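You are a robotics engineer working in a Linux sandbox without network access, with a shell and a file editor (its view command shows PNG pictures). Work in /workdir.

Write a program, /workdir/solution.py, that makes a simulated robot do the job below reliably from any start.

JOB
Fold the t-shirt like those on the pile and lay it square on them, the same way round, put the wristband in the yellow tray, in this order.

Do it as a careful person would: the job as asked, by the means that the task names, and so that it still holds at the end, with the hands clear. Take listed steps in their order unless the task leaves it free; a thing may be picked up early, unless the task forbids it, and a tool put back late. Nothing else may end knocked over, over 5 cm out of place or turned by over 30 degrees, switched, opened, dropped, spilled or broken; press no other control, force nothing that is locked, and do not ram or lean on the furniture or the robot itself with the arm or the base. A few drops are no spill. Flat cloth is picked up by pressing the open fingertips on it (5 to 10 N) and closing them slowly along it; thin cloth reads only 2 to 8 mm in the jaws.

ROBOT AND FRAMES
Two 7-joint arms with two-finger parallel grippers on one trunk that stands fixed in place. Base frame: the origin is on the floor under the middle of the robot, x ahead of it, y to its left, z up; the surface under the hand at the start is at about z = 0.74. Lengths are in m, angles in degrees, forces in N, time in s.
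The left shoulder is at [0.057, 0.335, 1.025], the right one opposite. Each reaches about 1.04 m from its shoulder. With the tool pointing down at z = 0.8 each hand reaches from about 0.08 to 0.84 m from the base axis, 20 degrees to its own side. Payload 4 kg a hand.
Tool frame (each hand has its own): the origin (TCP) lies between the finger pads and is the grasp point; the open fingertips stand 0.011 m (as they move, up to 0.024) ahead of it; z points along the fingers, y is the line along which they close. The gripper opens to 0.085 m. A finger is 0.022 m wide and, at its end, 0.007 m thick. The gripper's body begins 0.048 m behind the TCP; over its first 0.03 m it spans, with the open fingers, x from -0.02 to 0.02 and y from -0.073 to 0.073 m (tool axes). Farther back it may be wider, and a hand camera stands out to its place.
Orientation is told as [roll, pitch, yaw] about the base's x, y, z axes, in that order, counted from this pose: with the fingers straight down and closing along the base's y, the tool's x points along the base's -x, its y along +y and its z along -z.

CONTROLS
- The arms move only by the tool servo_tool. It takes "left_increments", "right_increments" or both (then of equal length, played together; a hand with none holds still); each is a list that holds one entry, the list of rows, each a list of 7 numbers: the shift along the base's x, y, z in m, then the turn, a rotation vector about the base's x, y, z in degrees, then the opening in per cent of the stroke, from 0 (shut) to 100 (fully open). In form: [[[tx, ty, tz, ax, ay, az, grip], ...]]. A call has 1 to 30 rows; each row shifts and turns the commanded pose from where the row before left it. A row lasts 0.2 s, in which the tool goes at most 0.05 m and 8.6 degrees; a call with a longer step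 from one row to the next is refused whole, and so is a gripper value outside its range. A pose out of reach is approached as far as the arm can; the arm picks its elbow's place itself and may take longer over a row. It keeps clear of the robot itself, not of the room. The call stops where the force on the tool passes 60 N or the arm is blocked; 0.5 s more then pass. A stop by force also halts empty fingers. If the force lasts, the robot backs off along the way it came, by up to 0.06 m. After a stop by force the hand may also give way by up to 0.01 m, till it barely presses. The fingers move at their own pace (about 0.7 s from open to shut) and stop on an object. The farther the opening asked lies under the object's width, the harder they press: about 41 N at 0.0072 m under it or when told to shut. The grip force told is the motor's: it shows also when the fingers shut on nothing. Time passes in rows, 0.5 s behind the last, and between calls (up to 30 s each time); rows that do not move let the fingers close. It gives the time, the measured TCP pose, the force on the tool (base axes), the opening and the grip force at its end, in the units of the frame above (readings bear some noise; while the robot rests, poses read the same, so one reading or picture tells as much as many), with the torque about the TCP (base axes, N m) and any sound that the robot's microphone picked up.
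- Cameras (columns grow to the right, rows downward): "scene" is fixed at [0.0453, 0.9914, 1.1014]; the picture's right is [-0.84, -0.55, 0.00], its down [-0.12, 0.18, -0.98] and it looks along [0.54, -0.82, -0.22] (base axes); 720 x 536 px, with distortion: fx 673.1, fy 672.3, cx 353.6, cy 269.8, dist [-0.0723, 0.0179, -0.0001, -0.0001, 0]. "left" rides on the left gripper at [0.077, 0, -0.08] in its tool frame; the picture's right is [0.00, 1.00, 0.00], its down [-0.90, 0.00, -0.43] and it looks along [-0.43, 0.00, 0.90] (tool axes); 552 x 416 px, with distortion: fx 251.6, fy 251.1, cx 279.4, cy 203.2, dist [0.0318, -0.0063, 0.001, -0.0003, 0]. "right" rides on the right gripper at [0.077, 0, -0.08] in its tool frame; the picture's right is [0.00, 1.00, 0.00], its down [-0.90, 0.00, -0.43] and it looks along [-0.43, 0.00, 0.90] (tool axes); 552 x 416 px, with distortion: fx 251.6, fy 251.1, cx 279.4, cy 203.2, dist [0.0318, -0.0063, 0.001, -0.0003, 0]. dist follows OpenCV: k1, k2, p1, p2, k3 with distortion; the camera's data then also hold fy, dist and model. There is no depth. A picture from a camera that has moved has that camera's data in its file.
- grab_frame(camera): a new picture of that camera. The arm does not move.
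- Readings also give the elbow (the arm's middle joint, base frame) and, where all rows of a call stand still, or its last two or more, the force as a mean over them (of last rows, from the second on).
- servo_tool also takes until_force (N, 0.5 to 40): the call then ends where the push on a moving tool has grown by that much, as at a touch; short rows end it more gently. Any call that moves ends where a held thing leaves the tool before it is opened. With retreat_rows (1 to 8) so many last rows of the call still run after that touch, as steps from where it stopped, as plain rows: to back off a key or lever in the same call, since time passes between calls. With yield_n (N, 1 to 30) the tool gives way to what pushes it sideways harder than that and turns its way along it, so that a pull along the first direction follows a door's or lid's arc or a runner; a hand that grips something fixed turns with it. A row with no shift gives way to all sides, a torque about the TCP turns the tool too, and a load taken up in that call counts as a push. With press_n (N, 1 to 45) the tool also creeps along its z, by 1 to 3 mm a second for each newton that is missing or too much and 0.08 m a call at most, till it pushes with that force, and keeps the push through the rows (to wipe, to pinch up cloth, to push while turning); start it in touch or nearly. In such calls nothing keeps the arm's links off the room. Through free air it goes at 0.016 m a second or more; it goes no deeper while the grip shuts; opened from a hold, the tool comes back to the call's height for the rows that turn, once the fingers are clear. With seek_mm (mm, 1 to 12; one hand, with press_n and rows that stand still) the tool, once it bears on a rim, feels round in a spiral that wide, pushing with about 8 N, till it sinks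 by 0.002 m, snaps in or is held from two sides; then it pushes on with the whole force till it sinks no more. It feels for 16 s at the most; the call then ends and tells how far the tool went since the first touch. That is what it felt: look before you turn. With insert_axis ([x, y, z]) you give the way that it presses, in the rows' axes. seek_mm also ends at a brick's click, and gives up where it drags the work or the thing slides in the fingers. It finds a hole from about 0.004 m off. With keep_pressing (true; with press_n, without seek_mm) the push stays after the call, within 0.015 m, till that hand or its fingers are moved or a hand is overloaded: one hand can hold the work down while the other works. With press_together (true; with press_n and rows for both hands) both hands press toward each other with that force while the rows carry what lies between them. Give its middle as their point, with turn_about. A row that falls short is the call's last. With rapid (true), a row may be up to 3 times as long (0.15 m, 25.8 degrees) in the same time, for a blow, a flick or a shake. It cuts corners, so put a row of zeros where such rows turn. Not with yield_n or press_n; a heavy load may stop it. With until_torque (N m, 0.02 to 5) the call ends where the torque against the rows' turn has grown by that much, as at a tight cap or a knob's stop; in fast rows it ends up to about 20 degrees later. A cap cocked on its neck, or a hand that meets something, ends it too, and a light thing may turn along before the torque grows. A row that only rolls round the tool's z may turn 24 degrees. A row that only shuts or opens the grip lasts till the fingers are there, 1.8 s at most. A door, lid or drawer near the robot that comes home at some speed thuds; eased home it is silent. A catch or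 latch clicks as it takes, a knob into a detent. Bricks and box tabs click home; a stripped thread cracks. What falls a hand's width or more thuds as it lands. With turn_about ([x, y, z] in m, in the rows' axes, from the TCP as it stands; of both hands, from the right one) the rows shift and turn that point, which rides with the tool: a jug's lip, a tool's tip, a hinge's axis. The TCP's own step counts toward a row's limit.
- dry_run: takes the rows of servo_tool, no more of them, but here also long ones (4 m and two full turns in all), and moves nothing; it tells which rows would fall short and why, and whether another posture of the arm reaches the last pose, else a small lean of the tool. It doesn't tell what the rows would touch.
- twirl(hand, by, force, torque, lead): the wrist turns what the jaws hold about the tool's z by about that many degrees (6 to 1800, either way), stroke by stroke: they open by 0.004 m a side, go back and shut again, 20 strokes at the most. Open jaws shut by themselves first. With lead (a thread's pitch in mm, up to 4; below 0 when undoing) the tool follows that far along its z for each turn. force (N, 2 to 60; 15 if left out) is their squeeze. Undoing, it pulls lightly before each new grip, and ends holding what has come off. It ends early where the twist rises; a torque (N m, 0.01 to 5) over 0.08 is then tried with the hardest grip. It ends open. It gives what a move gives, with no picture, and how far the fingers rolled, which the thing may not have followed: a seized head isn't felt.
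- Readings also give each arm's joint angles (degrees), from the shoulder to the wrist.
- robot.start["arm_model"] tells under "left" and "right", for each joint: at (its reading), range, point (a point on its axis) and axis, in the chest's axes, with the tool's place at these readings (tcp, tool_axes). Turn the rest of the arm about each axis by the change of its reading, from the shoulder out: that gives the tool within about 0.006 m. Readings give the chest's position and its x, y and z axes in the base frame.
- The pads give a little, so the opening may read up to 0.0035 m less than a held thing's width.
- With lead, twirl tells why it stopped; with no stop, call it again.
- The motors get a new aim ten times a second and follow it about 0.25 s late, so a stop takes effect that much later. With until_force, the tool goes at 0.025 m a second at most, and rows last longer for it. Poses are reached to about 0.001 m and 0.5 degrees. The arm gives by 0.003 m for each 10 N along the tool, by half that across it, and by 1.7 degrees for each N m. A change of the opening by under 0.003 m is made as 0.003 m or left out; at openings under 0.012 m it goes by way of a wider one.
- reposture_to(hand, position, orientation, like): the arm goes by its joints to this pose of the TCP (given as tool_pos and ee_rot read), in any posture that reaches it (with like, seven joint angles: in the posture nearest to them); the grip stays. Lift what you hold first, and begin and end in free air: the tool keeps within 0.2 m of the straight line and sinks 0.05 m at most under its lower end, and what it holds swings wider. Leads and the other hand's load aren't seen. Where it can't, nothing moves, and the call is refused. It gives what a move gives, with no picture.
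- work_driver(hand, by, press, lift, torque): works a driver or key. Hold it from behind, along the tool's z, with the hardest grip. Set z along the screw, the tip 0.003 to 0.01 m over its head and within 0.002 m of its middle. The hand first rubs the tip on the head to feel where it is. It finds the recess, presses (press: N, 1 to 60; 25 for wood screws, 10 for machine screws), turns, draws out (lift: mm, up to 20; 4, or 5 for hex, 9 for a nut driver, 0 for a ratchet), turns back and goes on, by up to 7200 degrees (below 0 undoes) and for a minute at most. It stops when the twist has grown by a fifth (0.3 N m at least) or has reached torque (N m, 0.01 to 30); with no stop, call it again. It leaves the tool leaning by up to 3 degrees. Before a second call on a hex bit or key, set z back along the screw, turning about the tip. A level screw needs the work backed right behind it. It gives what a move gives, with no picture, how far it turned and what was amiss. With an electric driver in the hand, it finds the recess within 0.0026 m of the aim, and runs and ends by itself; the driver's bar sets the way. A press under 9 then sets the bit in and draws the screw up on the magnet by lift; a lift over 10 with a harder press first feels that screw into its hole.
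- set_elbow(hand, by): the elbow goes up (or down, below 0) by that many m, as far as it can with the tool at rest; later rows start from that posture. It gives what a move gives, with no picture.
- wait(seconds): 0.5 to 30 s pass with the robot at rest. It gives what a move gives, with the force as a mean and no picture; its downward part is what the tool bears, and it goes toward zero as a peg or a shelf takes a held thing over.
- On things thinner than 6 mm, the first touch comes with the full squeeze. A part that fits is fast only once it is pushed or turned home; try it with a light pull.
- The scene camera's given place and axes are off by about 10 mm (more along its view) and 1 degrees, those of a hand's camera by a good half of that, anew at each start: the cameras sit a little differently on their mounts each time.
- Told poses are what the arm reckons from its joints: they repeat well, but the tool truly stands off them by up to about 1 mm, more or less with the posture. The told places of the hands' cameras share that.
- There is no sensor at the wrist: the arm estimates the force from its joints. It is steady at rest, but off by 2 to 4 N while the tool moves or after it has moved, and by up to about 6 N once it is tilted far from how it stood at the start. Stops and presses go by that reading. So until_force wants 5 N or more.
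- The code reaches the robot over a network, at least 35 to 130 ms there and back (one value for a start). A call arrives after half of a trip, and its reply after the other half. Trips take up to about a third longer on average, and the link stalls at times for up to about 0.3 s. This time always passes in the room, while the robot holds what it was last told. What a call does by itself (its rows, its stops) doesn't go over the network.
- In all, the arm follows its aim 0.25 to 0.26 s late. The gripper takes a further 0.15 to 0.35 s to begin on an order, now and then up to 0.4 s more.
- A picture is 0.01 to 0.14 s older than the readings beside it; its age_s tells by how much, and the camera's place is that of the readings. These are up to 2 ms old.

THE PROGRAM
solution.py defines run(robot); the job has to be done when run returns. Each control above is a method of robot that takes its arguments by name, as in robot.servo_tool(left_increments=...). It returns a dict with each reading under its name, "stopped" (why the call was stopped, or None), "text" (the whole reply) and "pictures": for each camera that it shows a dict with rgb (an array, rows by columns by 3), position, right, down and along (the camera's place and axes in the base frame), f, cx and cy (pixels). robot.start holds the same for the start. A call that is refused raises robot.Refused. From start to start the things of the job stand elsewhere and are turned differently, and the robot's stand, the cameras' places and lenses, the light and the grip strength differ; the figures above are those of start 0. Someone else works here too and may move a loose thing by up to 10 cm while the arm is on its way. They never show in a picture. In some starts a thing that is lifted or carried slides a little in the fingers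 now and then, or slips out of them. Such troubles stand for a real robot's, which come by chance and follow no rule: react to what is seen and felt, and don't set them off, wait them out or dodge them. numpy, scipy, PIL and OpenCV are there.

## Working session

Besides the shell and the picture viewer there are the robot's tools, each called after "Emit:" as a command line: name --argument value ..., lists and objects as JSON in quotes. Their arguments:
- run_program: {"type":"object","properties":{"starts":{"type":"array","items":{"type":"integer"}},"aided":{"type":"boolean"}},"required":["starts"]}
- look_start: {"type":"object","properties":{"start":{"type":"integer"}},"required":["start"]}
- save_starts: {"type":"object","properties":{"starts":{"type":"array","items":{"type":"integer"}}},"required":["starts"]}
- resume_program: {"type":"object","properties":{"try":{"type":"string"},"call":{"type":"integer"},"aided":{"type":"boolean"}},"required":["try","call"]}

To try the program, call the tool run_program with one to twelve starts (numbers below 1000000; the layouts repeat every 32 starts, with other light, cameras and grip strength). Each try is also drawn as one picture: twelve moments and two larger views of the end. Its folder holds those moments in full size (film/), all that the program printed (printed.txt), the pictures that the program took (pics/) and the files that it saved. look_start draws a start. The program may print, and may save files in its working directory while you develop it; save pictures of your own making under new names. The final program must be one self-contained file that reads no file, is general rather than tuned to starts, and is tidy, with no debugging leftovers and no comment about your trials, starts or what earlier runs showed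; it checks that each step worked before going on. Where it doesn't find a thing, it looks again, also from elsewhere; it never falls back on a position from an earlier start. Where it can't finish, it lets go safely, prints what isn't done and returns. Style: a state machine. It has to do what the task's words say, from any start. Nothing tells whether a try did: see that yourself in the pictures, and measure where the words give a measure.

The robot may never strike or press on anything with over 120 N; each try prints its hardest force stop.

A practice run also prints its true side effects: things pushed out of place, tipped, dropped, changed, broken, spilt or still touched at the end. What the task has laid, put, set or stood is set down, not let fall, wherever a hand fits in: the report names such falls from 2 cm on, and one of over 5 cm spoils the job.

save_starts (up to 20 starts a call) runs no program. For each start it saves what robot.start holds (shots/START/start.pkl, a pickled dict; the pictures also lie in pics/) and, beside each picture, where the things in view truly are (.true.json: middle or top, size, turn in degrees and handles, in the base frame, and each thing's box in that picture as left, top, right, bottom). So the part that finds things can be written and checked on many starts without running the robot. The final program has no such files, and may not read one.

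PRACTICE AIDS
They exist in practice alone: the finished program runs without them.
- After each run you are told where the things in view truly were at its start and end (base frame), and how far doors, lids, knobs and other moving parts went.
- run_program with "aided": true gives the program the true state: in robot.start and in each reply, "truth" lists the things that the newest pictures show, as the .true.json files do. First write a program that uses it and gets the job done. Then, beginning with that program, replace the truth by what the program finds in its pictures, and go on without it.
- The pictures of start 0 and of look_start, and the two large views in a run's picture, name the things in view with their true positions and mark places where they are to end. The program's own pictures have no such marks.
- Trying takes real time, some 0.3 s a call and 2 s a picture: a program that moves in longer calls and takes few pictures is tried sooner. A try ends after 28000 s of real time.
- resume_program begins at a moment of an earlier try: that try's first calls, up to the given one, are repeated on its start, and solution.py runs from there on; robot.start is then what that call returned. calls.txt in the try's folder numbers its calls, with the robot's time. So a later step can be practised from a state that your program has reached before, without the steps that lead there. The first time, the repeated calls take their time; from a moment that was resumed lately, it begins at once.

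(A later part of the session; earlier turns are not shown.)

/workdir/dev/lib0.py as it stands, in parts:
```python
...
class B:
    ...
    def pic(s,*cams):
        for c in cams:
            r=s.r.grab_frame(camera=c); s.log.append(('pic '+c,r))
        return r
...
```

View /workdir/shots/8/pics/000_scene.png

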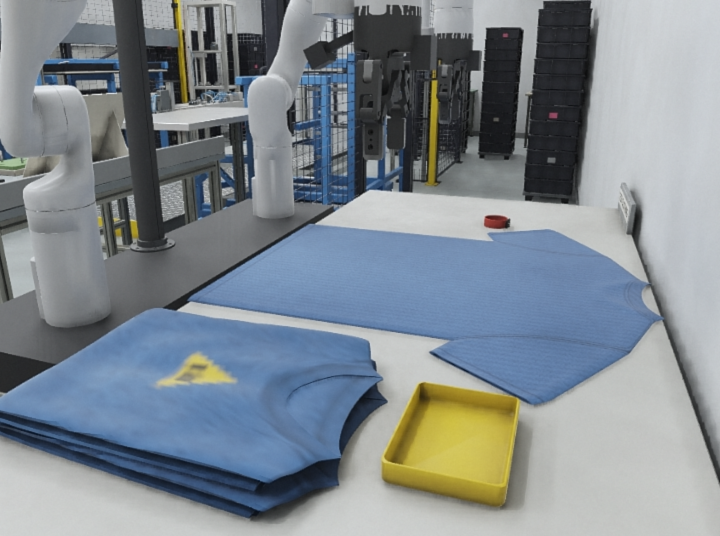

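Emit:
save_starts --starts '[40,72,104,136,168,200,232,264,296,328,360]'

```text
shots/40: start.pkl, pics/000_scene.true.json, pics/000_right.true.json, pics/000_left.true.json
shots/72: start.pkl, pics/000_scene.true.json, pics/000_right.true.json, pics/000_left.true.json
shots/104: start.pkl, pics/000_scene.true.json, pics/000_right.true.json, pics/000_left.true.json
shots/136: start.pkl, pics/000_scene.true.json, pics/000_right.true.json, pics/000_left.true.json
shots/168: start.pkl, pics/000_scene.true.json, pics/000_right.true.json, pics/000_left.true.json
shots/200: start.pkl, pics/000_scene.true.json, pics/000_right.true.json, pics/000_left.true.json
shots/232: start.pkl, pics/000_scene.true.json, pics/000_right.true.json, pics/000_left.true.json
shots/264: start.pkl, pics/000_scene.true.json, pics/000_right.true.json, pics/000_left.true.json
shots/296: start.pkl, pics/000_scene.true.json, pics/000_right.true.json, pics/000_left.true.json
shots/328: start.pkl, pics/000_scene.true.json, pics/000_right.true.json, pics/000_left.true.json
shots/360: start.pkl, pics/000_scene.true.json, pics/000_right.true.json, pics/000_left.true.json
```

```bash
cd /workdir; python3 - <<'E'
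import pickle,numpy as np,json
for s in [8,40, 72, 104, 136, 168, 200, 232, 264, 296, 328, 360]:
    d=pickle.load(open(f'shots/{s}/start.pkl','rb'))
    t=json.load(open(f'shots/{s}/pics/000_scene.true.json'))['things']
    p=d['pictures']
    print(s,d['left_tool_pos'],p['scene']['position'],p['scene']['f'],p['right']['position'],[x['centre'] for x in t if 'centre' in x])
E
```

```text
8 [0.5004, 0.21, 1.0011] [ 0.7199 -0.9613  1.0949] 590.0 [ 0.4398 -0.2802  1.0842] [[0.55, 0.02, 0.742], [0.589, 0.403, 0.75], [0.373, -0.467, 0.769], [0.645, -0.46, 0.752], [0.391, -0.474, 0.749]]
40 [0.5015, 0.2083, 0.9854] [0.7462 0.8375 1.1901] 563.3 [ 0.4359 -0.1838  1.0682] [[0.55, 0.02, 0.742], [0.589, 0.403, 0.75], [0.373, -0.467, 0.769], [0.645, -0.46, 0.752], [0.391, -0.474, 0.749]]
72 [0.509, 0.1895, 1.0495] [0.7399 0.8097 1.2719] 520.4 [ 0.4232 -0.2124  1.1145] [[0.55, 0.02, 0.742], [0.589, 0.403, 0.75], [0.373, -0.467, 0.769], [0.391, -0.474, 0.749], [0.645, -0.46, 0.752]]
104 [0.4914, 0.2319, 1.0595] [0.1489 0.8369 1.08  ] 673.1 [ 0.348  -0.1773  1.1479] [[0.55, 0.02, 0.742], [0.589, 0.403, 0.75], [0.373, -0.467, 0.769], [0.391, -0.474, 0.749]]
136 [0.4885, 0.238, 0.9909] [ 0.3363 -0.9158  1.2953] 538.0 [ 0.4737 -0.3015  1.0597] [[0.55, 0.02, 0.742], [0.589, 0.403, 0.75], [0.645, -0.46, 0.752], [0.373, -0.467, 0.769], [0.391, -0.474, 0.749]]
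168 [0.4883, 0.2384, 1.0719] [0.0116 0.7726 1.0718] 673.1 [ 0.3523 -0.1641  1.1538] [[0.55, 0.02, 0.742], [0.589, 0.403, 0.75], [0.373, -0.467, 0.769]]
200 [0.5094, 0.1887, 0.9794] [ 0.0422 -0.8801  1.0838] 673.1 [ 0.3993 -0.2614  1.082 ] [[0.55, 0.02, 0.742], [0.589, 0.403, 0.75], [0.373, -0.467, 0.769], [0.391, -0.474, 0.749], [0.645, -0.46, 0.752]]
232 [0.5027, 0.2071, 1.0183] [0.6621 0.8651 1.1639] 575.4 [ 0.4107 -0.2416  1.1327] [[0.55, 0.02, 0.742], [0.589, 0.403, 0.75], [0.373, -0.467, 0.769], [0.391, -0.474, 0.749], [0.645, -0.46, 0.752]]
264 [0.5047, 0.2012, 1.0263] [0.7379 0.8351 1.205 ] 553.6 [ 0.4305 -0.1948  1.0554] [[0.55, 0.02, 0.742], [0.589, 0.403, 0.75], [0.373, -0.467, 0.769], [0.645, -0.46, 0.752], [0.391, -0.474, 0.749]]
296 [0.504, 0.2034, 1.0056] [0.1249 0.7616 1.2873] 623.7 [ 0.3493 -0.1711  1.1464] [[0.55, 0.02, 0.742], [0.589, 0.403, 0.75], [0.373, -0.467, 0.769], [0.391, -0.474, 0.749]]
328 [0.5069, 0.1951, 1.0424] [0.7528 0.7926 1.3024] 509.5 [ 0.4295 -0.1996  1.1191] [[0.55, 0.02, 0.742], [0.589, 0.403, 0.75], [0.373, -0.467, 0.769], [0.645, -0.46, 0.752], [0.391, -0.474, 0.749]]
360 [0.5138, 0.1765, 0.9804] [ 0.0477 -0.8749  1.1207] 673.1 [ 0.4712 -0.3047  1.0544] [[0.55, 0.02, 0.742], [0.589, 0.403, 0.75], [0.645, -0.46, 0.752], [0.373, -0.467, 0.769], [0.391, -0.474, 0.749]]
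```

```bash
cd /workdir; cat > dev/vis.py <<'E'
import numpy as np, cv2, pickle
def project(pic,P):
    d=np.asarray(P,float)-pic['position']
    z=d@pic['along']; x=d@pic['right']/z; y=d@pic['down']/z
    k1,k2,p1,p2,k3=pic['dist']; r2=x*x+y*y; g=1+r2*(k1+r2*(k2+r2*k3))
    u=pic['f']*(x*g+2*p1*x*y+p2*(r2+2*x*x))+pic['cx']; v=pic['fy']*(y*g+p1*(r2+2*y*y)+2*p2*x*y)+pic['cy']
    bad=(z<0.02)|(r2>3)
    return np.where(bad,-1e4,u),np.where(bad,-1e4,v)
def top(pic,z=0.742,x0=0.1,x1=1.05,y0=-0.85,y1=0.8,res=0.002):
    xs=np.arange(x1,x0,-res); ys=np.arange(y1,y0,-res)
    X,Y=np.meshgrid(xs,ys,indexing='ij')
    u,v=project(pic,np.stack([X,Y,np.full_like(X,z)],-1))
    return cv2.remap(np.ascontiguousarray(pic['rgb'][...,::-1]),u.astype('f4'),v.astype('f4'),cv2.INTER_CUBIC)
def grid(im,x1,y1,res,step=0.1):
    im=im.copy(); ov=im.copy()
    for x in np.arange(0,1.2,step):
        r=int(round((x1-x)/res)); cv2.line(ov,(0,r),(im.shape[1],r),(0,255,0),1); cv2.putText(im,'%.2f'%x,(0,r-2),0,0.4,(0,0,255),1)
    for y in np.arange(-1,1,step):
        c=int(round((y1-y)/res)); cv2.line(ov,(c,0),(c,im.shape[0]),(0,255,0),1); cv2.putText(im,'%.2f'%y,(c+2,10),0,0.4,(0,0,255),1)
    return cv2.addWeighted(im,0.8,ov,0.2,0)
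def pics(run):
    L=pickle.load(open(run+'/log.pkl','rb'))
    return [(t,c,p) for t,r in L for c,p in r.get('pictures',{}).items()]
E
python3 - <<'E'
import sys; sys.path.insert(0,'dev')
from vis import *
P=pics('runs/004_start0')
a=grid(top(P[0][2],x0=0.1,x1=1.05,y0=-0.1,y1=0.75,res=0.001),1.05,0.75,0.001,0.05)
b=grid(top(P[1][2],z=0.779,x0=0.1,x1=1.05,y0=-0.95,y1=-0.2,res=0.001),1.05,-0.2,0.001,0.05)
cv2.imwrite('view/m.png',np.hstack([a,b]))
E
```

```text
(no output)
```

View /workdir/view/m.png

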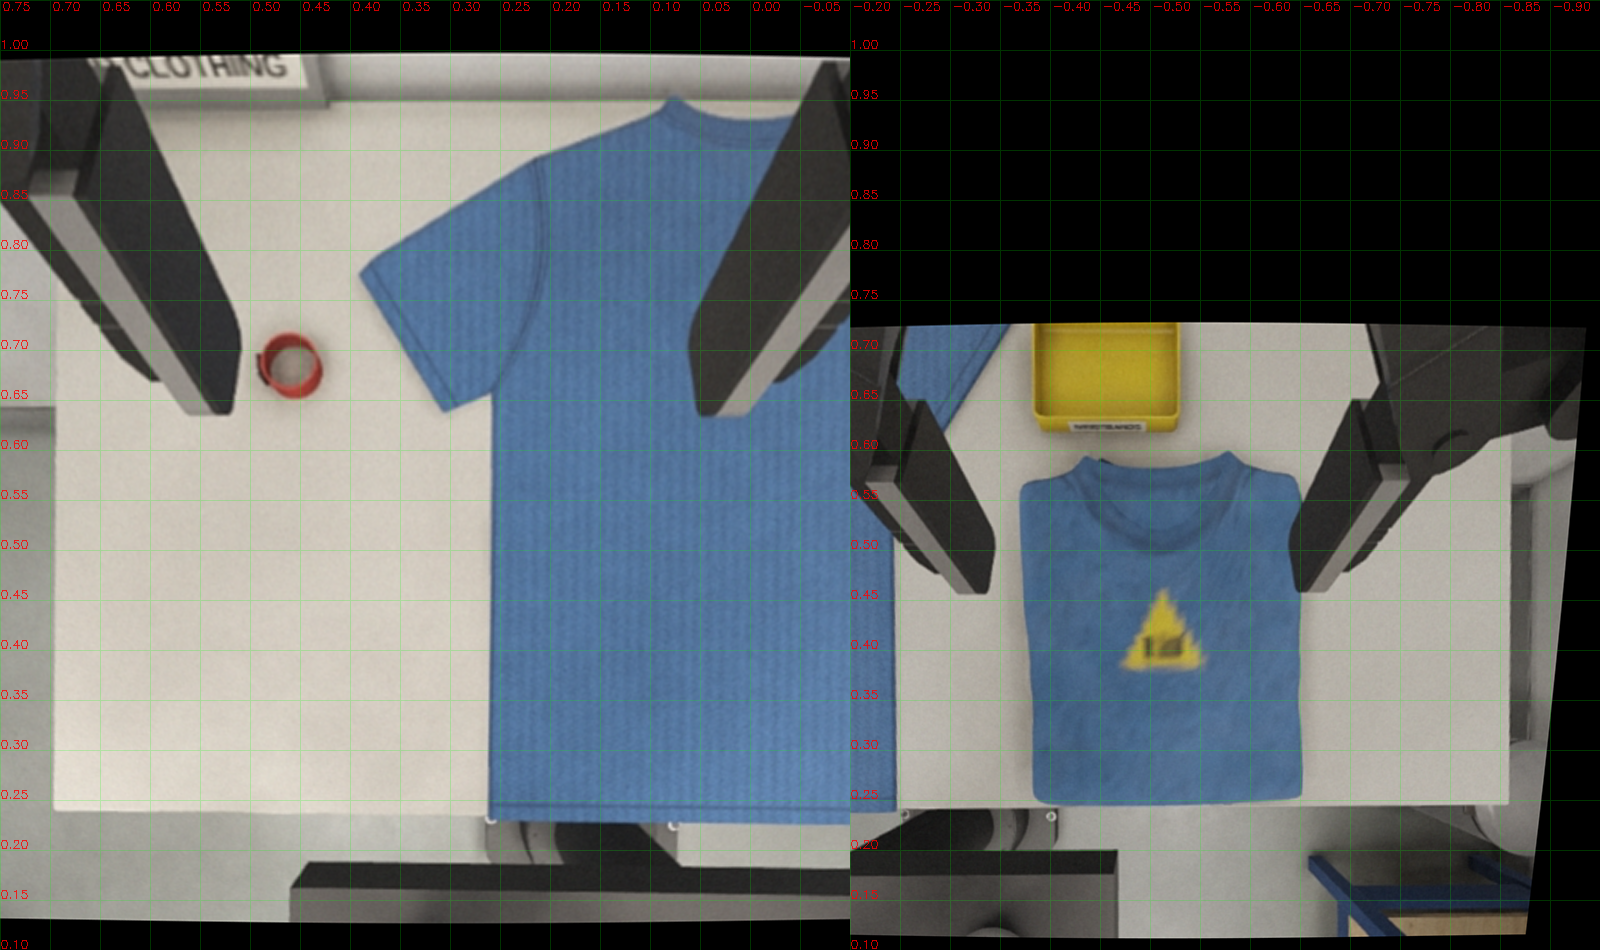

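```bash
cd /workdir && cat > dev/lib1.py <<'E'
import math, time, pickle, os
import numpy as np, cv2
from scipy.spatial.transform import Rotation as Rot
HANDS=('left','right')
DOWN = np.diag([-1.0, 1.0, -1.0])
TIP=0.0245
TABLE=0.74
SH={'left':np.array([0.057,0.335,1.025]),'right':np.array([0.057,-0.335,1.025])}
def rpy(r=0,p=0,y=0):
    return Rot.from_euler('xyz',[r,p,y],degrees=True).as_matrix()@DOWN
def aim(az,tilt=0.0,roll=0.0,spin=0.0):
    """camera on the side of azimuth az; fingers lean toward az by tilt; roll leans them to the left of az"""
    return Rot.from_euler('ZYX',[az,-tilt,roll],degrees=True).as_matrix()@np.diag([1.0,-1.0,-1.0])@Rot.from_euler('z',spin,degrees=True).as_matrix()
def azim(h,p): return math.degrees(math.atan2(p[1]-SH[h][1],p[0]-SH[h][0]))
def wrist(h,p,R): return np.linalg.norm(np.array(p)-R[:,2]*(TIP+0.309)-SH[h])
def need_tilt(h,p,az=None,lo=0.30,hi=0.705):
    az=azim(h,p) if az is None else az
    for t in sorted(range(-60,100),key=abs):
        if lo<=wrist(h,p,aim(az,t))<=hi: return t
    return min(range(100),key=lambda t:wrist(h,p,aim(az,t)))
def low(R): return 0.011*abs(R[2,0])
class B:
    def __init__(s,robot):
        s.r=robot; s.last=dict(robot.start); s.log=[]; s.t0=time.time(); s.f=open('trace.txt','w')
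        s.grip={h:min(100,s.last[h+'_opening']/0.085*100) for h in HANDS}
        s.cmd={}; s.sync(); s.truth={}; s.keep(robot.start)
    def say(s,*a): print(*a,file=s.f,flush=True)
    def keep(s,r):
        for t in r.get('truth',[]) if isinstance(r.get('truth'),list) else (r.get('truth') or {}).get('things',[]):
            s.truth[t['name']+('_top' if 'top' in t else '')]=t
    def meas(s,h):
        R=rpy(*s.last[h+'_ee_rot']); return np.array(s.last[h+'_tool_pos'])+TIP*R[:,2],R
    def sync(s,hands=HANDS):
        for h in hands: s.cmd[h]=s.meas(h)
    def tip(s,h): return s.cmd[h][0].copy()
    def rot(s,h): return s.cmd[h][1].copy()
    def note(s,tag,r):
        s.last.update(r); s.keep(r)
        s.say(tag,'t=%.1f wall=%.0f'%(r.get('time_s',-1),time.time()-s.t0),r.get('stopped') or '', ' | '.join(l for l in r['text'].split('\n') if ':' not in l[:34] and 'joints allow' not in l))
        for h in HANDS:
            p,R=s.meas(h)
            s.say('   ',h[0],np.round(p,3),'err',np.round((p-s.cmd[h][0])*1000,1),'%.1f'%np.degrees(Rot.from_matrix(R@s.cmd[h][1].T).magnitude()),'F',r[h+'_force'],'o',r[h+'_opening'],r[h+'_finger_force'],np.round(r.get(h+'_joint angles')).astype(int))
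        s.log.append((tag,r))
    def plan(s,segs,step=0.045):
        """segs: dicts hand->(tip,R,grip), optional n"""
        cur=dict(s.cmd); grip=dict(s.grip); rows={h:[] for h in HANDS}; poses=[]
        for seg in segs:
            goal={}
            n=seg.get('n',1)
            for h in HANDS:
                p,R=cur[h]; q,Q,g=(tuple(seg.get(h) or ())+(None,)*3)[:3]
                q=p if q is None else np.array(q,float); Q=R if Q is None else Q; g=grip[h] if g is None else g
                rv=Rot.from_matrix(Q@R.T).as_rotvec(); a=np.linalg.norm(rv)
                goal[h]=(q,rv,g)
                n=max(n,math.ceil((np.linalg.norm(q-p)+a*TIP)/seg.get('step',step)-1e-9),math.ceil(np.degrees(a)/8.4-1e-9))
            start=dict(cur); g0=dict(grip)
            for i in range(1,n+1):
                for h in HANDS:
                    q,rv,g=goal[h]; p0,R0=start[h]; p,R=cur[h]
                    pn=p0+(q-p0)*i/n; Rn=Rot.from_rotvec(rv*i/n).as_matrix()@R0
                    grip[h]=g0[h]+(g-g0[h])*i/n
                    rows[h].append([float(v) for v in (*((pn-TIP*Rn[:,2])-(p-TIP*R[:,2])),*np.degrees(rv/n),grip[h])])
                    cur[h]=(pn,Rn)
                poses.append((dict(cur),dict(grip)))
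        return rows,poses
    def go(s,tag,segs,step=0.045,**kw):
        rows,poses=s.plan(segs,step)
        used=[h for h in HANDS if any(h in g for g in segs)]
        for i in range(0,len(poses),30):
            r=s.r.servo_tool(**{h+'_increments':[rows[h][i:i+30]] for h in used},**kw)
            s.cmd,s.grip=[dict(x) for x in poses[min(i+30,len(poses))-1]]
            s.note(tag,r)
            if r['stopped']: s.sync(used); break
        return r
    def dry(s,tag,segs):
        rows,_=s.plan(segs); used=[h for h in HANDS if any(h in g for g in segs)]
        r=s.r.dry_run(**{h+'_increments':[rows[h][:30]] for h in used}); s.say('dry',tag,r['text']); return r
    def pic(s,*cams,tag=''):
        for c in cams:
            r=s.r.grab_frame(camera=c); s.keep(r); s.log.append((tag,r))
        return r
    def unwind(s):
        """turn both cameras to the outer side"""
        segs=[]; tgt={}
        for h in HANDS:
            q7=s.last[h+'_joint angles'][6]; sg=1 if h=='left' else -1
            R=s.rot(h); az=math.degrees(math.atan2(R[1,0],R[0,0]))
            free=az+sg*q7   # camera azimuth at joint 7 = 0
            d=(0-az+180)%360-180
            d=min((d,d-360,d+360),key=lambda v:abs(v-sg*q7))
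            tgt[h]=(az,d)
        for k in (0.5,1.0):
            segs.append({h:(None,aim(tgt[h][0]+k*tgt[h][1])) for h in HANDS})
        return s.go('unwind',segs)
    def save(s):
        pickle.dump(s.log,open('log.pkl','wb'))
def frame(t):
    c=np.array(t['own_corners']); o=(c[0]+c[1])/2; u=np.array(t['neck'])-o; u[2]=0; u/=np.linalg.norm(u); v=np.array([-u[1],u[0],0]); o[2]=TABLE
    return (lambda a,b,z=0: o+a*u+b*v+np.array([0,0,z])), math.degrees(math.atan2(u[1],u[0]))
E
cat dev/lib1.py > solution.py; cat >> solution.py <<'E'
def side(b,W,yaw,s,dz):
    far,near=('left','right') if s>0 else ('right','left')
    F=0.138
    def pose(k):
        a=math.pi*k; out={}
        for h,u,v in ((far,0.535,0.35),(near,0.035,0.232)):
            r=v-F; p=W(u,s*(F+r*math.cos(a)),dz+0.7*r*math.sin(a))
            if h==far:
                az=azim(h,p)*min(1,k*1.5)+yaw*(1-min(1,k*1.5)); R=aim(az,need_tilt(h,p,az))
            else: R=aim(yaw+s*80,50)
            out[h]=(p,R,35)
        return out
    P=pose(0)
    b.go('to',[{h:(P[h][0]+[0,0,0.08],P[h][1],35) for h in HANDS}])
    b.go('down',[P]); b.pic('scene')
    b.go('arc',[pose(k/8) for k in range(1,9)]); b.pic('scene')
    b.go('up',[{h:(b.tip(h)+[0,0,0.08],) for h in HANDS}])
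    b.go('home',[{'left':([0.5,0.25,0.95],aim(0,10)),'right':([0.5,-0.25,0.95],aim(0,10))}])
def run(robot):
    b=B(robot); b.say(os.getcwd(),time.time())
    W,yaw=frame(b.truth['blue antistatic t-shirt'])
    b.unwind()
    b.go('home',[{'left':([0.5,0.25,1.0],aim(0,20)),'right':([0.5,-0.25,1.0],aim(0,20))}]); b.pic('left','right')
    side(b,W,yaw,1,0.04); side(b,W,yaw,-1,0.04)
    b.say(time.time()); b.save()
E
```

```text
(no output)
```

Emit:
run_program --starts '[8,25,6,13]' --aided true

```text
start 8: the program ran to its end; ended at 41 s after 18 calls; force stops 0; side effects: none; picture: runs/006_start8/film.png
truly, at the start (base frame, m): blue antistatic t-shirt middle [0.55, 0.02, 0.742], its own corners (two of the hem, then the upper outer ends) [[0.183, -0.229, 0.742], [0.183, 0.269, 0.741], [0.733, 0.382, 0.742], [0.732, -0.342, 0.741]], the middle of its top edge [0.863, 0.02, 0.742], 100% lying open; wristband middle [0.589, 0.403, 0.75], turned 77.0 degrees; yellow tray top [0.645, -0.46, 0.744], turned -90.0 degrees; folded blue t-shirt middle [0.373, -0.467, 0.769], turned -89.0 degrees; yellow tray middle [0.645, -0.46, 0.752], turned -90.0 degrees; folded blue t-shirt middle [0.391, -0.474, 0.749], turned -92.0 degrees
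truly, at the end (base frame, m): blue antistatic t-shirt middle [0.55, 0.02, 0.742], its own corners (two of the hem, then the upper outer ends) [[0.183, -0.229, 0.742], [0.183, 0.269, 0.741], [0.733, 0.382, 0.742], [0.732, -0.342, 0.741]], the middle of its top edge [0.863, 0.02, 0.742], 100% lying open; wristband middle [0.589, 0.403, 0.75], turned 77.0 degrees; yellow tray top [0.645, -0.46, 0.744], turned -90.0 degrees; folded blue t-shirt middle [0.373, -0.467, 0.769], turned -89.0 degrees; folded blue t-shirt middle [0.391, -0.474, 0.749], turned -92.0 degrees; yellow tray middle [0.645, -0.46, 0.752], turned -90.0 degrees

start 25: the program ran to its end; ended at 39 s after 18 calls; force stops 0; side effects: none; picture: runs/006_start25/film.png
truly, at the start (base frame, m): blue antistatic t-shirt middle [0.539, 0.206, 0.742], its own corners (two of the hem, then the upper outer ends) [[0.181, -0.055, 0.742], [0.168, 0.441, 0.731], [0.705, 0.571, 0.752], [0.733, -0.148, 0.741]], the middle of its top edge [0.852, 0.218, 0.742], 100% lying open; wristband middle [0.711, 0.605, 0.75], turned -44.0 degrees; yellow tray top [0.645, -0.31, 0.744], turned -90.0 degrees; folded blue t-shirt middle [0.377, -0.366, 0.769], turned -89.0 degrees; folded blue t-shirt middle [0.395, -0.373, 0.749], turned -91.0 degrees
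truly, at the end (base frame, m): blue antistatic t-shirt middle [0.539, 0.206, 0.742], its own corners (two of the hem, then the upper outer ends) [[0.181, -0.055, 0.742], [0.168, 0.441, 0.731], [0.705, 0.571, 0.752], [0.733, -0.148, 0.741]], the middle of its top edge [0.852, 0.218, 0.742], 100% lying open; wristband middle [0.711, 0.605, 0.75], turned -44.0 degrees; yellow tray top [0.645, -0.31, 0.744], turned -90.0 degrees; folded blue t-shirt middle [0.377, -0.366, 0.769], turned -89.0 degrees; folded blue t-shirt middle [0.395, -0.373, 0.749], turned -91.0 degrees; yellow tray middle [0.645, -0.31, 0.752], turned -90.0 degrees

start 6: the program ran to its end; ended at 35 s after 18 calls; force stops 0; side effects: none; picture: runs/006_start6/film.png
truly, at the start (base frame, m): blue antistatic t-shirt middle [0.65, -0.03, 0.742], its own corners (two of the hem, then the upper outer ends) [[0.283, -0.279, 0.742], [0.283, 0.219, 0.741], [0.833, 0.332, 0.742], [0.832, -0.392, 0.741]], the middle of its top edge [0.963, -0.03, 0.742], 100% lying open; wristband middle [0.684, 0.442, 0.75], turned 74.0 degrees; yellow tray top [0.745, -0.51, 0.744], turned -90.0 degrees; folded blue t-shirt middle [0.477, -0.568, 0.769], turned -87.0 degrees; folded blue t-shirt middle [0.493, -0.572, 0.749], turned -89.0 degrees; yellow tray middle [0.745, -0.51, 0.752], turned -90.0 degrees
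truly, at the end (base frame, m): blue antistatic t-shirt middle [0.65, -0.03, 0.742], its own corners (two of the hem, then the upper outer ends) [[0.283, -0.279, 0.742], [0.283, 0.219, 0.741], [0.833, 0.332, 0.742], [0.832, -0.392, 0.741]], the middle of its top edge [0.963, -0.03, 0.742], 100% lying open; wristband middle [0.684, 0.442, 0.75], turned 74.0 degrees; yellow tray top [0.745, -0.51, 0.744], turned -90.0 degrees; folded blue t-shirt middle [0.477, -0.568, 0.769], turned -87.0 degrees; folded blue t-shirt middle [0.493, -0.572, 0.749], turned -89.0 degrees; yellow tray middle [0.745, -0.51, 0.752], turned -90.0 degrees

start 13: the program ran to its end; ended at 35 s after 18 calls; force stops 0; side effects: none; picture: runs/006_start13/film.png
truly, at the start (base frame, m): blue antistatic t-shirt middle [0.675, 0.065, 0.742], its own corners (two of the hem, then the upper outer ends) [[0.297, -0.167, 0.742], [0.32, 0.33, 0.742], [0.873, 0.418, 0.742], [0.841, -0.304, 0.741]], the middle of its top edge [0.984, 0.052, 0.742], 100% lying open; wristband middle [0.66, 0.443, 0.75], turned -77.0 degrees; yellow tray top [0.745, -0.46, 0.744], turned -90.0 degrees; folded blue t-shirt middle [0.476, -0.484, 0.769], turned -87.0 degrees; folded blue t-shirt middle [0.493, -0.488, 0.749], turned -90.0 degrees; yellow tray middle [0.745, -0.46, 0.752], turned -90.0 degrees
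truly, at the end (base frame, m): blue antistatic t-shirt middle [0.675, 0.065, 0.742], its own corners (two of the hem, then the upper outer ends) [[0.297, -0.167, 0.742], [0.32, 0.33, 0.742], [0.873, 0.418, 0.742], [0.841, -0.304, 0.741]], the middle of its top edge [0.984, 0.052, 0.742], 100% lying open; wristband middle [0.66, 0.443, 0.75], turned -77.0 degrees; folded blue t-shirt middle [0.476, -0.484, 0.769], turned -87.0 degrees; folded blue t-shirt middle [0.493, -0.488, 0.749], turned -90.0 degrees; yellow tray middle [0.745, -0.46, 0.752], turned -90.0 degrees
```

```bash
cd /workdir/runs; ls; for d in $(ls -d *start* | tail -4); do echo $d; head -1 $d/trace.txt; tail -1 $d/trace.txt; done; cat *start25/trace.txt
```

```text
002_start1
004_start0
006_start13
006_start25
006_start6
006_start8
006_start13
/workdir/runs/006_start13 1798332608.9471219
1798332667.0008814
006_start25
/workdir/runs/006_start25 1798332612.0375447
1798332868.0924335
006_start6
/workdir/runs/006_start6 1798332608.8186524
1798332672.283201
006_start8
/workdir/runs/006_start8 1798332608.1111782
1798332674.562255
/workdir/runs/006_start25 1798332612.0375447
unwind t=5.0 wall=20  
    l [0.55  0.513 0.949] err [-0.1 -0.1  0.1] 0.2 F [1.2, 0.4, 1.8] o 0.0853 0.0 [-20  32   1  76  -1  72  21]
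    r [ 0.375 -0.035  0.99 ] err [ 0.3  0.4 -0.1] 0.3 F [0.7, -0.3, -0.1] o 0.0853 0.1 [ 62  19  27  91  -9  72 -34]
home t=7.3 wall=36  
    l [0.5  0.25 1.  ] err [0.1 0.2 0.4] 0.2 F [1.6, 0.2, 0.5] o 0.0853 0.0 [  8   7  -6 107   7  47 -18]
    r [ 0.5   -0.251  1.   ] err [ 0.1 -0.7 -0.4] 0.2 F [0.0, -0.2, -1.0] o 0.0853 0.1 [ 44   7  34 109   0  46 -10]
to t=12.6 wall=69  
    l [0.697 0.563 0.86 ] err [0.4 0.9 0. ] 0.2 F [0.4, -0.1, 1.2] o 0.03 0.0 [-20  60   0  37   0  83  18]
    r [0.202 0.425 0.861] err [ 0.7 -1.1  0.6] 0.2 F [-1.2, -0.8, -1.7] o 0.03 0.1 [ 77  47  -1  92  16 -10 -13]
down t=14.4 wall=77  
    l [0.697 0.564 0.78 ] err [0.9 1.1 0.1] 0.2 F [1.0, 1.0, 1.7] o 0.03 0.1 [-20  64   0  44   0  72  18]
    r [0.201 0.426 0.781] err [-0.   0.1  0.7] 0.2 F [-2.0, -0.3, -1.3] o 0.03 0.1 [ 80  56   3  93  14 -19 -13]
arc t=18.4 wall=99  
    l [0.713 0.139 0.78 ] err [0.9 0.4 0.3] 0.4 F [0.2, 0.7, 1.8] o 0.03 0.0 [15 64 -2 43  2 73 -1]
    r [0.209 0.238 0.78 ] err [ 1.4 -0.5  0.4] 0.2 F [-0.7, -1.5, -1.5] o 0.03 0.0 [ 74  48   6 128  16 -47  -7]
up t=19.7 wall=105  
    l [0.712 0.139 0.86 ] err [0.3 0.4 0.4] 0.5 F [1.0, 0.7, 1.7] o 0.03 0.1 [16 61 -2 36  2 83  0]
    r [0.208 0.238 0.86 ] err [ 0.3 -0.7  0.1] 0.2 F [-1.2, -0.3, -1.6] o 0.03 0.1 [ 73  34   4 128  20 -33 -11]
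home t=23.4 wall=137  
    l [0.5   0.251 0.95 ] err [0.4 0.9 0.2] 0.1 F [0.6, -0.4, 0.1] o 0.03 0.0 [ 12  16   1 103   2  51 -13]
    r [ 0.5   -0.251  0.95 ] err [ 0.1 -0.5  0.5] 0.3 F [-0.1, 0.2, -0.7] o 0.03 0.0 [-13  19 -31 102  15  53 -25]
to t=26.7 wall=162  left hand out of reach, approached as far as the arm can: row 7 (row 7: joint 4 at its end (1 is at the shoulder); short by 0.006 m and 1.0 degrees)
    l [0.326 0.071 0.895] err [108.4 109.   35.1] 32.8 F [0.2, 0.9, 2.1] o 0.03 0.0 [-34  25 -81 145 -67 -14  79]
    r [ 0.642 -0.178  0.893] err [-80.4 -41.2  32.9] 3.9 F [-1.3, 0.1, -1.4] o 0.03 0.0 [  2  46 -28  67  23  69 -28]
down t=27.9 wall=171  left hand out of reach, approached as far as the arm can: row 1 (row 1: joint 4 at its end (1 is at the shoulder); short by 0.036 m and 0.0 degrees)
    l [0.327 0.071 0.891] err [109.3 108.4 111. ] 33.1 F [-0.4, 1.0, 1.0] o 0.03 0.0 [-33  31 -85 145 -75 -22  86]
    r [ 0.641 -0.178  0.853] err [-80.6 -40.7  72.8] 3.5 F [0.2, -0.1, 0.3] o 0.03 0.1 [  2  48 -27  70  23  64 -28]
arc t=33.1 wall=217  left hand out of reach, approached as far as the arm can: row 16 (row 16: joint 4 at its end (1 is at the shoulder); short by 0.012 m and 0.0 degrees)
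    l [0.321 0.256 0.902] err [109.8 105.4 122.1] 32.9 F [0.3, 0.2, 2.0] o 0.03 0.0 [ -88   56 -109  145 -126  -37  170]
    r [0.626 0.246 0.854] err [-80.1 -41.1  73.7] 3.6 F [-0.7, -1.4, -1.8] o 0.03 0.0 [ 36  54 -21  70  47  23 -38]
up t=34.3 wall=226  
    l [0.32  0.257 0.982] err [109.1 106.3 121.7] 33.0 F [0.5, 0.9, 1.8] o 0.03 0.1 [ -89   59 -128  135 -138  -55  169]
    r [0.625 0.245 0.934] err [-80.9 -41.8  74.2] 3.5 F [-1.9, -1.2, -2.1] o 0.03 0.0 [ 34  50 -28  66  42  33 -31]
home t=38.5 wall=256  
    l [0.599 0.355 1.076] err [ 98.9 104.5 126.3] 32.9 F [0.0, 0.0, 1.6] o 0.03 0.1 [ -13   47  -56   40 -133 -114  134]
    r [ 0.42  -0.291  1.023] err [-79.7 -41.   73. ] 3.6 F [-0.3, -0.4, -0.4] o 0.03 0.0 [-16  -1 -23 110   1  58  -8]
1798332868.0924335
```

```bash
cd /workdir && cat >> dev/lib1.py <<'E'
def start_no(): return int(os.getcwd().split('start')[-1].split('_')[0])
def pct(o): return o/0.085*100
def near_tilt(h,p,az):
    s=1 if h=='right' else -1
    for t in sorted(range(-30,70),key=lambda t:abs(t)):
        R=aim(az,t); w=np.array(p)-R[:,2]*(TIP+0.309)
        if 0.29<=wrist(h,p,R)<=0.705 and s*w[1]<=0.15: return t
    return 55
E
cat dev/lib1.py > solution.py; cat >> solution.py <<'E'
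VAR=[dict(o=30,d=15,pre=2.5,n=1,sync=0),
dict(o=30,d=15,pre=2.5,n=3,sync=1),
dict(o=30,d=-3,pre=2.5,n=3,sync=1),
dict(o=20,d=12,pre=2.5,n=2,sync=1),
dict(o=45,d=15,pre=2.5,n=4,sync=1),
dict(o=45,d=-3,pre=2.5,n=4,sync=1),
dict(o=30,d=15,pre=1.0,n=3,sync=1),
dict(o=30,d=15,pre=5,n=3,sync=1),
dict(o=30,d=15,pre=0,n=3,sync=0,press=7),
dict(o=30,d=15,pre=2.5,n=3,sync=1,H=0.5),
dict(o=30,d=15,pre=2.5,n=3,sync=1,H=0.9),
dict(o=36,d=8,pre=3.5,n=8,sync=1),
]
def side(b,W,yaw,s,V):
    far,near=('left','right') if s>0 else ('right','left')
    F=0.138; o=V['o']/1000; H=V.get('H',0.7)
    vf=0.372-V['d']/1000-o/2
    def pose(k,vf,z0,g):
        a=math.pi*k; out={}
        for h,u,v in ((far,0.533,vf),(near,0.02+o/2,0.234)):
            r=v-F; p=W(u,s*(F+r*math.cos(a)),z0+H*r*math.sin(a))
            if h==far:
                az=azim(h,p)*min(1,k*1.5)+yaw*(1-min(1,k*1.5)); R=aim(az,need_tilt(h,p,az))
            else: R=aim(yaw+s*85,near_tilt(h,p,yaw+s*85))
            out[h]=(p+[0,0,low(R)],R,g)
        return out
    P=pose(0,vf,0.003-V['pre']/1000,pct(o))
    b.go('to',[{h:(P[h][0]+[0,0,0.06],P[h][1],pct(o)) for h in HANDS},{h:(P[h][0]+[0,0,0.012],) for h in HANDS},{**P,'n':2}])
    b.pic('left','right',tag='on')
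    if V['sync']: vf-=o/2
    Q=pose(0,vf,0.003-V['pre']/1000,0)
    kw={}
    if V.get('press'): kw['press_n']=V['press']
    b.go('close',[{far:(Q[far][0],None,0),near:(None,None,0),'n':V['n']},{far:(None,),near:(None,),'n':1}],**kw)
    b.pic('left','right',tag='closed')
    if not V['sync']: vf-=o/2
    b.go('arc1',[pose(k/8,vf,0.003+0.012*k/8,0) for k in range(1,5)],step=0.035); b.pic('left','right','scene',tag='mid')
    b.go('arc2',[pose(k/8,vf,0.003+0.012*k/8,0) for k in range(5,9)],step=0.035); b.pic('left','right',tag='end')
    b.go('up',[{h:(None,None,pct(0.035)) for h in HANDS},{h:(b.tip(h)+[0,0,0.08],) for h in HANDS}])
    b.pic('left','right',tag='rel')
    b.go('home',[{'left':([0.55,0.17,1.08],aim(0,15),100),'right':([0.55,-0.13,1.08],aim(0,15),100)}])
    b.pic('left','right','scene',tag='top')
def run(robot):
    b=B(robot); V=VAR[start_no()//32]; b.say(V,time.time())
    W,yaw=frame(b.truth['blue antistatic t-shirt'])
    b.unwind()
    try:
        side(b,W,yaw,1,V); side(b,W,yaw,-1,V)
    finally:
        b.say(time.time()); b.save()
E
```

```text
(no output)
```

Emit:
run_program --starts '[0,32,64,96,128,160,192,224,256,288,320,352]' --aided true

```text
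start 0: the program ran to its end; ended at 46 s after 41 calls; force stops 0; side effects: none; picture: runs/007_start0/film.png
truly, at the start (base frame, m): blue antistatic t-shirt middle [0.6, 0.02, 0.742], its own corners (two of the hem, then the upper outer ends) [[0.233, -0.229, 0.742], [0.233, 0.269, 0.741], [0.783, 0.382, 0.742], [0.782, -0.342, 0.741]], the middle of its top edge [0.913, 0.02, 0.742], 100% lying open; wristband middle [0.669, 0.464, 0.75], turned -173.0 degrees; yellow tray top [0.695, -0.46, 0.744], turned -90.0 degrees; folded blue t-shirt middle [0.427, -0.516, 0.769], turned -89.0 degrees; yellow tray middle [0.695, -0.46, 0.752], turned -90.0 degrees
truly, at the end (base frame, m): blue antistatic t-shirt middle [0.594, 0.038, 0.747], its own corners (two of the hem, then the upper outer ends) [[0.285, -0.205, 0.742], [0.242, 0.064, 0.75], [0.783, 0.192, 0.757], [0.766, 0.05, 0.769]], the middle of its top edge [0.903, 0.022, 0.742], 64% lying open; wristband middle [0.669, 0.464, 0.75], turned -173.0 degrees; yellow tray top [0.695, -0.46, 0.744], turned -90.0 degrees

start 32: the program ran to its end; ended at 42 s after 41 calls; force stops 0; side effects: none; picture: runs/007_start32/film.png
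truly, at the start (base frame, m): blue antistatic t-shirt middle [0.6, 0.02, 0.742], its own corners (two of the hem, then the upper outer ends) [[0.233, -0.229, 0.742], [0.233, 0.269, 0.741], [0.783, 0.382, 0.742], [0.782, -0.342, 0.741]], the middle of its top edge [0.913, 0.02, 0.742], 100% lying open; wristband middle [0.669, 0.464, 0.75], turned -173.0 degrees; yellow tray top [0.695, -0.46, 0.744], turned -90.0 degrees; folded blue t-shirt middle [0.427, -0.516, 0.769], turned -89.0 degrees; folded blue t-shirt middle [0.445, -0.523, 0.749], turned -91.0 degrees; yellow tray middle [0.695, -0.46, 0.752], turned -90.0 degrees
truly, at the end (base frame, m): blue antistatic t-shirt middle [0.598, 0.006, 0.748], its own corners (two of the hem, then the upper outer ends) [[0.283, -0.21, 0.742], [0.253, 0.076, 0.752], [0.785, -0.019, 0.759], [0.781, 0.057, 0.761]], the middle of its top edge [0.909, 0.024, 0.742], 54% lying open; wristband middle [0.669, 0.464, 0.75], turned -173.0 degrees; yellow tray top [0.695, -0.46, 0.744], turned -90.0 degrees

start 64: the program ran to its end; ended at 40 s after 41 calls; force stops 0; side effects: none; picture: runs/007_start64/film.png
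truly, at the start (base frame, m): blue antistatic t-shirt middle [0.6, 0.02, 0.742], its own corners (two of the hem, then the upper outer ends) [[0.233, -0.229, 0.742], [0.233, 0.269, 0.741], [0.783, 0.382, 0.742], [0.782, -0.342, 0.741]], the middle of its top edge [0.913, 0.02, 0.742], 100% lying open; wristband middle [0.669, 0.464, 0.75], turned -173.0 degrees; yellow tray top [0.695, -0.46, 0.744], turned -90.0 degrees
truly, at the end (base frame, m): blue antistatic t-shirt middle [0.596, 0.02, 0.748], its own corners (two of the hem, then the upper outer ends) [[0.249, -0.04, 0.756], [0.241, 0.062, 0.75], [0.772, -0.019, 0.763], [0.766, 0.076, 0.764]], the middle of its top edge [0.905, 0.018, 0.742], 52% lying open; wristband middle [0.669, 0.464, 0.75], turned -173.0 degrees; yellow tray top [0.695, -0.46, 0.744], turned -90.0 degrees

start 96: the program ran to its end; ended at 42 s after 41 calls; force stops 0; side effects: none; picture: runs/007_start96/film.png
truly, at the start (base frame, m): blue antistatic t-shirt middle [0.6, 0.02, 0.742], its own corners (two of the hem, then the upper outer ends) [[0.233, -0.229, 0.742], [0.233, 0.269, 0.741], [0.783, 0.382, 0.742], [0.782, -0.342, 0.741]], the middle of its top edge [0.913, 0.02, 0.742], 100% lying open; wristband middle [0.669, 0.464, 0.75], turned -173.0 degrees; yellow tray top [0.695, -0.46, 0.744], turned -90.0 degrees; folded blue t-shirt middle [0.427, -0.516, 0.769], turned -89.0 degrees; yellow tray middle [0.695, -0.46, 0.752], turned -90.0 degrees; folded blue t-shirt middle [0.445, -0.523, 0.749], turned -91.0 degrees
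truly, at the end (base frame, m): blue antistatic t-shirt middle [0.6, 0.02, 0.742], its own corners (two of the hem, then the upper outer ends) [[0.235, -0.227, 0.742], [0.233, 0.266, 0.742], [0.78, 0.375, 0.742], [0.778, -0.334, 0.741]], the middle of its top edge [0.913, 0.02, 0.742], 100% lying open; wristband middle [0.669, 0.464, 0.75], turned -173.0 degrees; yellow tray top [0.695, -0.46, 0.744], turned -90.0 degrees

start 128: the program ran to its end; ended at 40 s after 41 calls; force stops 0; side effects: none; picture: runs/007_start128/film.png
truly, at the start (base frame, m): blue antistatic t-shirt middle [0.6, 0.02, 0.742], its own corners (two of the hem, then the upper outer ends) [[0.233, -0.229, 0.742], [0.233, 0.269, 0.741], [0.783, 0.382, 0.742], [0.782, -0.342, 0.741]], the middle of its top edge [0.913, 0.02, 0.742], 100% lying open; wristband middle [0.669, 0.464, 0.75], turned -173.0 degrees; yellow tray top [0.695, -0.46, 0.744], turned -90.0 degrees; folded blue t-shirt middle [0.427, -0.516, 0.769], turned -89.0 degrees; folded blue t-shirt middle [0.445, -0.523, 0.749], turned -91.0 degrees; yellow tray middle [0.695, -0.46, 0.752], turned -90.0 degrees
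truly, at the end (base frame, m): blue antistatic t-shirt middle [0.592, 0.014, 0.749], its own corners (two of the hem, then the upper outer ends) [[0.237, -0.028, 0.761], [0.258, 0.054, 0.75], [0.773, -0.02, 0.748], [0.785, 0.054, 0.762]], the middle of its top edge [0.9, 0.021, 0.742], 48% lying open; wristband middle [0.669, 0.464, 0.75], turned -173.0 degrees; yellow tray top [0.695, -0.46, 0.744], turned -90.0 degrees

start 160: the program ran to its end; ended at 40 s after 41 calls; force stops 0; side effects: none; picture: runs/007_start160/film.png
truly, at the start (base frame, m): blue antistatic t-shirt middle [0.6, 0.02, 0.742], its own corners (two of the hem, then the upper outer ends) [[0.233, -0.229, 0.742], [0.233, 0.269, 0.741], [0.783, 0.382, 0.742], [0.782, -0.342, 0.741]], the middle of its top edge [0.913, 0.02, 0.742], 100% lying open; wristband middle [0.669, 0.464, 0.75], turned -173.0 degrees; yellow tray top [0.695, -0.46, 0.744], turned -90.0 degrees; folded blue t-shirt middle [0.427, -0.516, 0.769], turned -89.0 degrees; yellow tray middle [0.695, -0.46, 0.752], turned -90.0 degrees; folded blue t-shirt middle [0.445, -0.523, 0.749], turned -91.0 degrees
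truly, at the end (base frame, m): blue antistatic t-shirt middle [0.592, 0.017, 0.749], its own corners (two of the hem, then the upper outer ends) [[0.247, 0.003, 0.762], [0.251, 0.064, 0.75], [0.778, -0.016, 0.763], [0.78, 0.073, 0.769]], the middle of its top edge [0.899, 0.021, 0.742], 48% lying open; wristband middle [0.669, 0.464, 0.75], turned -173.0 degrees; yellow tray top [0.695, -0.46, 0.744], turned -90.0 degrees

start 192: the program ran to its end; ended at 39 s after 41 calls; force stops 0; side effects: none; picture: runs/007_start192/film.png
truly, at the start (base frame, m): blue antistatic t-shirt middle [0.6, 0.02, 0.742], its own corners (two of the hem, then the upper outer ends) [[0.233, -0.229, 0.742], [0.233, 0.269, 0.741], [0.783, 0.382, 0.742], [0.782, -0.342, 0.741]], the middle of its top edge [0.913, 0.02, 0.742], 100% lying open; wristband middle [0.669, 0.464, 0.75], turned -173.0 degrees; yellow tray top [0.695, -0.46, 0.744], turned -90.0 degrees; folded blue t-shirt middle [0.427, -0.516, 0.769], turned -89.0 degrees; yellow tray middle [0.695, -0.46, 0.752], turned -90.0 degrees; folded blue t-shirt middle [0.445, -0.523, 0.749], turned -91.0 degrees
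truly, at the end (base frame, m): blue antistatic t-shirt middle [0.599, -0.035, 0.745], its own corners (two of the hem, then the upper outer ends) [[0.238, -0.227, 0.742], [0.255, 0.053, 0.75], [0.788, -0.029, 0.768], [0.782, -0.332, 0.741]], the middle of its top edge [0.909, 0.025, 0.742], 74% lying open; wristband middle [0.669, 0.464, 0.75], turned -173.0 degrees; yellow tray top [0.695, -0.46, 0.744], turned -90.0 degrees

start 224: the program ran to its end; ended at 38 s after 41 calls; force stops 1, the hardest at 60 N; side effects: none; picture: runs/007_start224/film.png
truly, at the start (base frame, m): blue antistatic t-shirt middle [0.6, 0.02, 0.742], its own corners (two of the hem, then the upper outer ends) [[0.233, -0.229, 0.742], [0.233, 0.269, 0.741], [0.783, 0.382, 0.742], [0.782, -0.342, 0.741]], the middle of its top edge [0.913, 0.02, 0.742], 100% lying open; wristband middle [0.669, 0.464, 0.75], turned -173.0 degrees; yellow tray top [0.695, -0.46, 0.744], turned -90.0 degrees; folded blue t-shirt middle [0.427, -0.516, 0.769], turned -89.0 degrees; yellow tray middle [0.695, -0.46, 0.752], turned -90.0 degrees; folded blue t-shirt middle [0.445, -0.523, 0.749], turned -91.0 degrees
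truly, at the end (base frame, m): blue antistatic t-shirt middle [0.6, 0.013, 0.748], its own corners (two of the hem, then the upper outer ends) [[0.296, -0.199, 0.742], [0.243, 0.059, 0.753], [0.784, -0.025, 0.758], [0.783, 0.07, 0.758]], the middle of its top edge [0.91, 0.023, 0.742], 54% lying open; wristband middle [0.669, 0.464, 0.75], turned -173.0 degrees; yellow tray top [0.695, -0.46, 0.744], turned -90.0 degrees

start 256: the program crashed; ended at 16 s after 5 calls; force stops 0; side effects: esd shirt is still touched; picture: runs/007_start256/film.png
truly, at the start (base frame, m): blue antistatic t-shirt middle [0.6, 0.02, 0.742], its own corners (two of the hem, then the upper outer ends) [[0.233, -0.229, 0.742], [0.233, 0.269, 0.741], [0.783, 0.382, 0.742], [0.782, -0.342, 0.741]], the middle of its top edge [0.913, 0.02, 0.742], 100% lying open; wristband middle [0.669, 0.464, 0.75], turned -173.0 degrees; yellow tray top [0.695, -0.46, 0.744], turned -90.0 degrees; folded blue t-shirt middle [0.427, -0.516, 0.769], turned -89.0 degrees; yellow tray middle [0.695, -0.46, 0.752], turned -90.0 degrees; folded blue t-shirt middle [0.445, -0.523, 0.749], turned -91.0 degrees
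truly, at the end (base frame, m): blue antistatic t-shirt middle [0.601, 0.027, 0.742], its own corners (two of the hem, then the upper outer ends) [[0.236, -0.225, 0.742], [0.245, 0.257, 0.753], [0.783, 0.361, 0.741], [0.785, -0.333, 0.741]], the middle of its top edge [0.911, 0.03, 0.742], 100% lying open; wristband middle [0.669, 0.464, 0.75], turned -173.0 degrees
Traceback (most recent call last):
  File "solution.py", line 155, in run
    side(b,W,yaw,1,V); side(b,W,yaw,-1,V)
    ~~~~^^^^^^^^^^^^^
  File "solution.py", line 141, in side
    b.go('close',[{far:(Q[far][0],None,0),near:(None,None,0),'n':V['n']},{far:(None,),near:(None,),'n':1}],**kw)
    ~~~~^^^^^^^^^^^^^^^^^^^^^^^^^^^^^^^^^^^^^^^^^^^^^^^^^^^^^^^^^^^^^^^^^^^^^^^^^^^^^^^^^^^^^^^^^^^^^^^^^^^^^^^^
  File "solution.py", line 70, in go
    r=s.r.servo_tool(**{h+'_increments':[rows[h][i:i+30]] for h in used},**kw)
Refused: the controller broke the call off; the robot may have moved

start 288: the program ran to its end; ended at 41 s after 41 calls; force stops 0; side effects: none; picture: runs/007_start288/film.png
truly, at the start (base frame, m): blue antistatic t-shirt middle [0.6, 0.02, 0.742], its own corners (two of the hem, then the upper outer ends) [[0.233, -0.229, 0.742], [0.233, 0.269, 0.741], [0.783, 0.382, 0.742], [0.782, -0.342, 0.741]], the middle of its top edge [0.913, 0.02, 0.742], 100% lying open; wristband middle [0.669, 0.464, 0.75], turned -173.0 degrees; yellow tray top [0.695, -0.46, 0.744], turned -90.0 degrees; folded blue t-shirt middle [0.427, -0.516, 0.769], turned -89.0 degrees; yellow tray middle [0.695, -0.46, 0.752], turned -90.0 degrees; folded blue t-shirt middle [0.445, -0.523, 0.749], turned -91.0 degrees
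truly, at the end (base frame, m): blue antistatic t-shirt middle [0.6, 0.013, 0.748], its own corners (two of the hem, then the upper outer ends) [[0.246, -0.113, 0.764], [0.251, 0.073, 0.752], [0.789, -0.005, 0.757], [0.785, 0.063, 0.758]], the middle of its top edge [0.911, 0.021, 0.742], 51% lying open; wristband middle [0.669, 0.464, 0.75], turned -173.0 degrees; yellow tray top [0.695, -0.46, 0.744], turned -90.0 degrees

start 320: the program ran to its end; ended at 43 s after 41 calls; force stops 0; side effects: none; picture: runs/007_start320/film.png
truly, at the start (base frame, m): blue antistatic t-shirt middle [0.6, 0.02, 0.742], its own corners (two of the hem, then the upper outer ends) [[0.233, -0.229, 0.742], [0.233, 0.269, 0.741], [0.783, 0.382, 0.742], [0.782, -0.342, 0.741]], the middle of its top edge [0.913, 0.02, 0.742], 100% lying open; wristband middle [0.669, 0.464, 0.75], turned -173.0 degrees; yellow tray top [0.695, -0.46, 0.744], turned -90.0 degrees; folded blue t-shirt middle [0.427, -0.516, 0.769], turned -89.0 degrees
truly, at the end (base frame, m): blue antistatic t-shirt middle [0.6, -0.035, 0.745], its own corners (two of the hem, then the upper outer ends) [[0.239, -0.225, 0.742], [0.251, 0.048, 0.753], [0.789, -0.033, 0.757], [0.778, -0.328, 0.741]], the middle of its top edge [0.912, 0.021, 0.742], 76% lying open; wristband middle [0.669, 0.464, 0.75], turned -173.0 degrees; yellow tray top [0.695, -0.46, 0.744], turned -90.0 degrees

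start 352: the program ran to its end; ended at 41 s after 41 calls; force stops 0; side effects: none; picture: runs/007_start352/film.png
truly, at the start (base frame, m): blue antistatic t-shirt middle [0.6, 0.02, 0.742], its own corners (two of the hem, then the upper outer ends) [[0.233, -0.229, 0.742], [0.233, 0.269, 0.741], [0.783, 0.382, 0.742], [0.782, -0.342, 0.741]], the middle of its top edge [0.913, 0.02, 0.742], 100% lying open; wristband middle [0.669, 0.464, 0.75], turned -173.0 degrees; yellow tray top [0.695, -0.46, 0.744], turned -90.0 degrees; folded blue t-shirt middle [0.427, -0.516, 0.769], turned -89.0 degrees; yellow tray middle [0.695, -0.46, 0.752], turned -90.0 degrees; folded blue t-shirt middle [0.445, -0.523, 0.749], turned -91.0 degrees
truly, at the end (base frame, m): blue antistatic t-shirt middle [0.588, 0.015, 0.749], its own corners (two of the hem, then the upper outer ends) [[0.238, -0.028, 0.762], [0.251, 0.071, 0.751], [0.773, -0.031, 0.755], [0.778, 0.074, 0.772]], the middle of its top edge [0.896, 0.02, 0.742], 45% lying open; wristband middle [0.669, 0.464, 0.75], turned -173.0 degrees; yellow tray top [0.695, -0.46, 0.744], turned -90.0 degrees
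```

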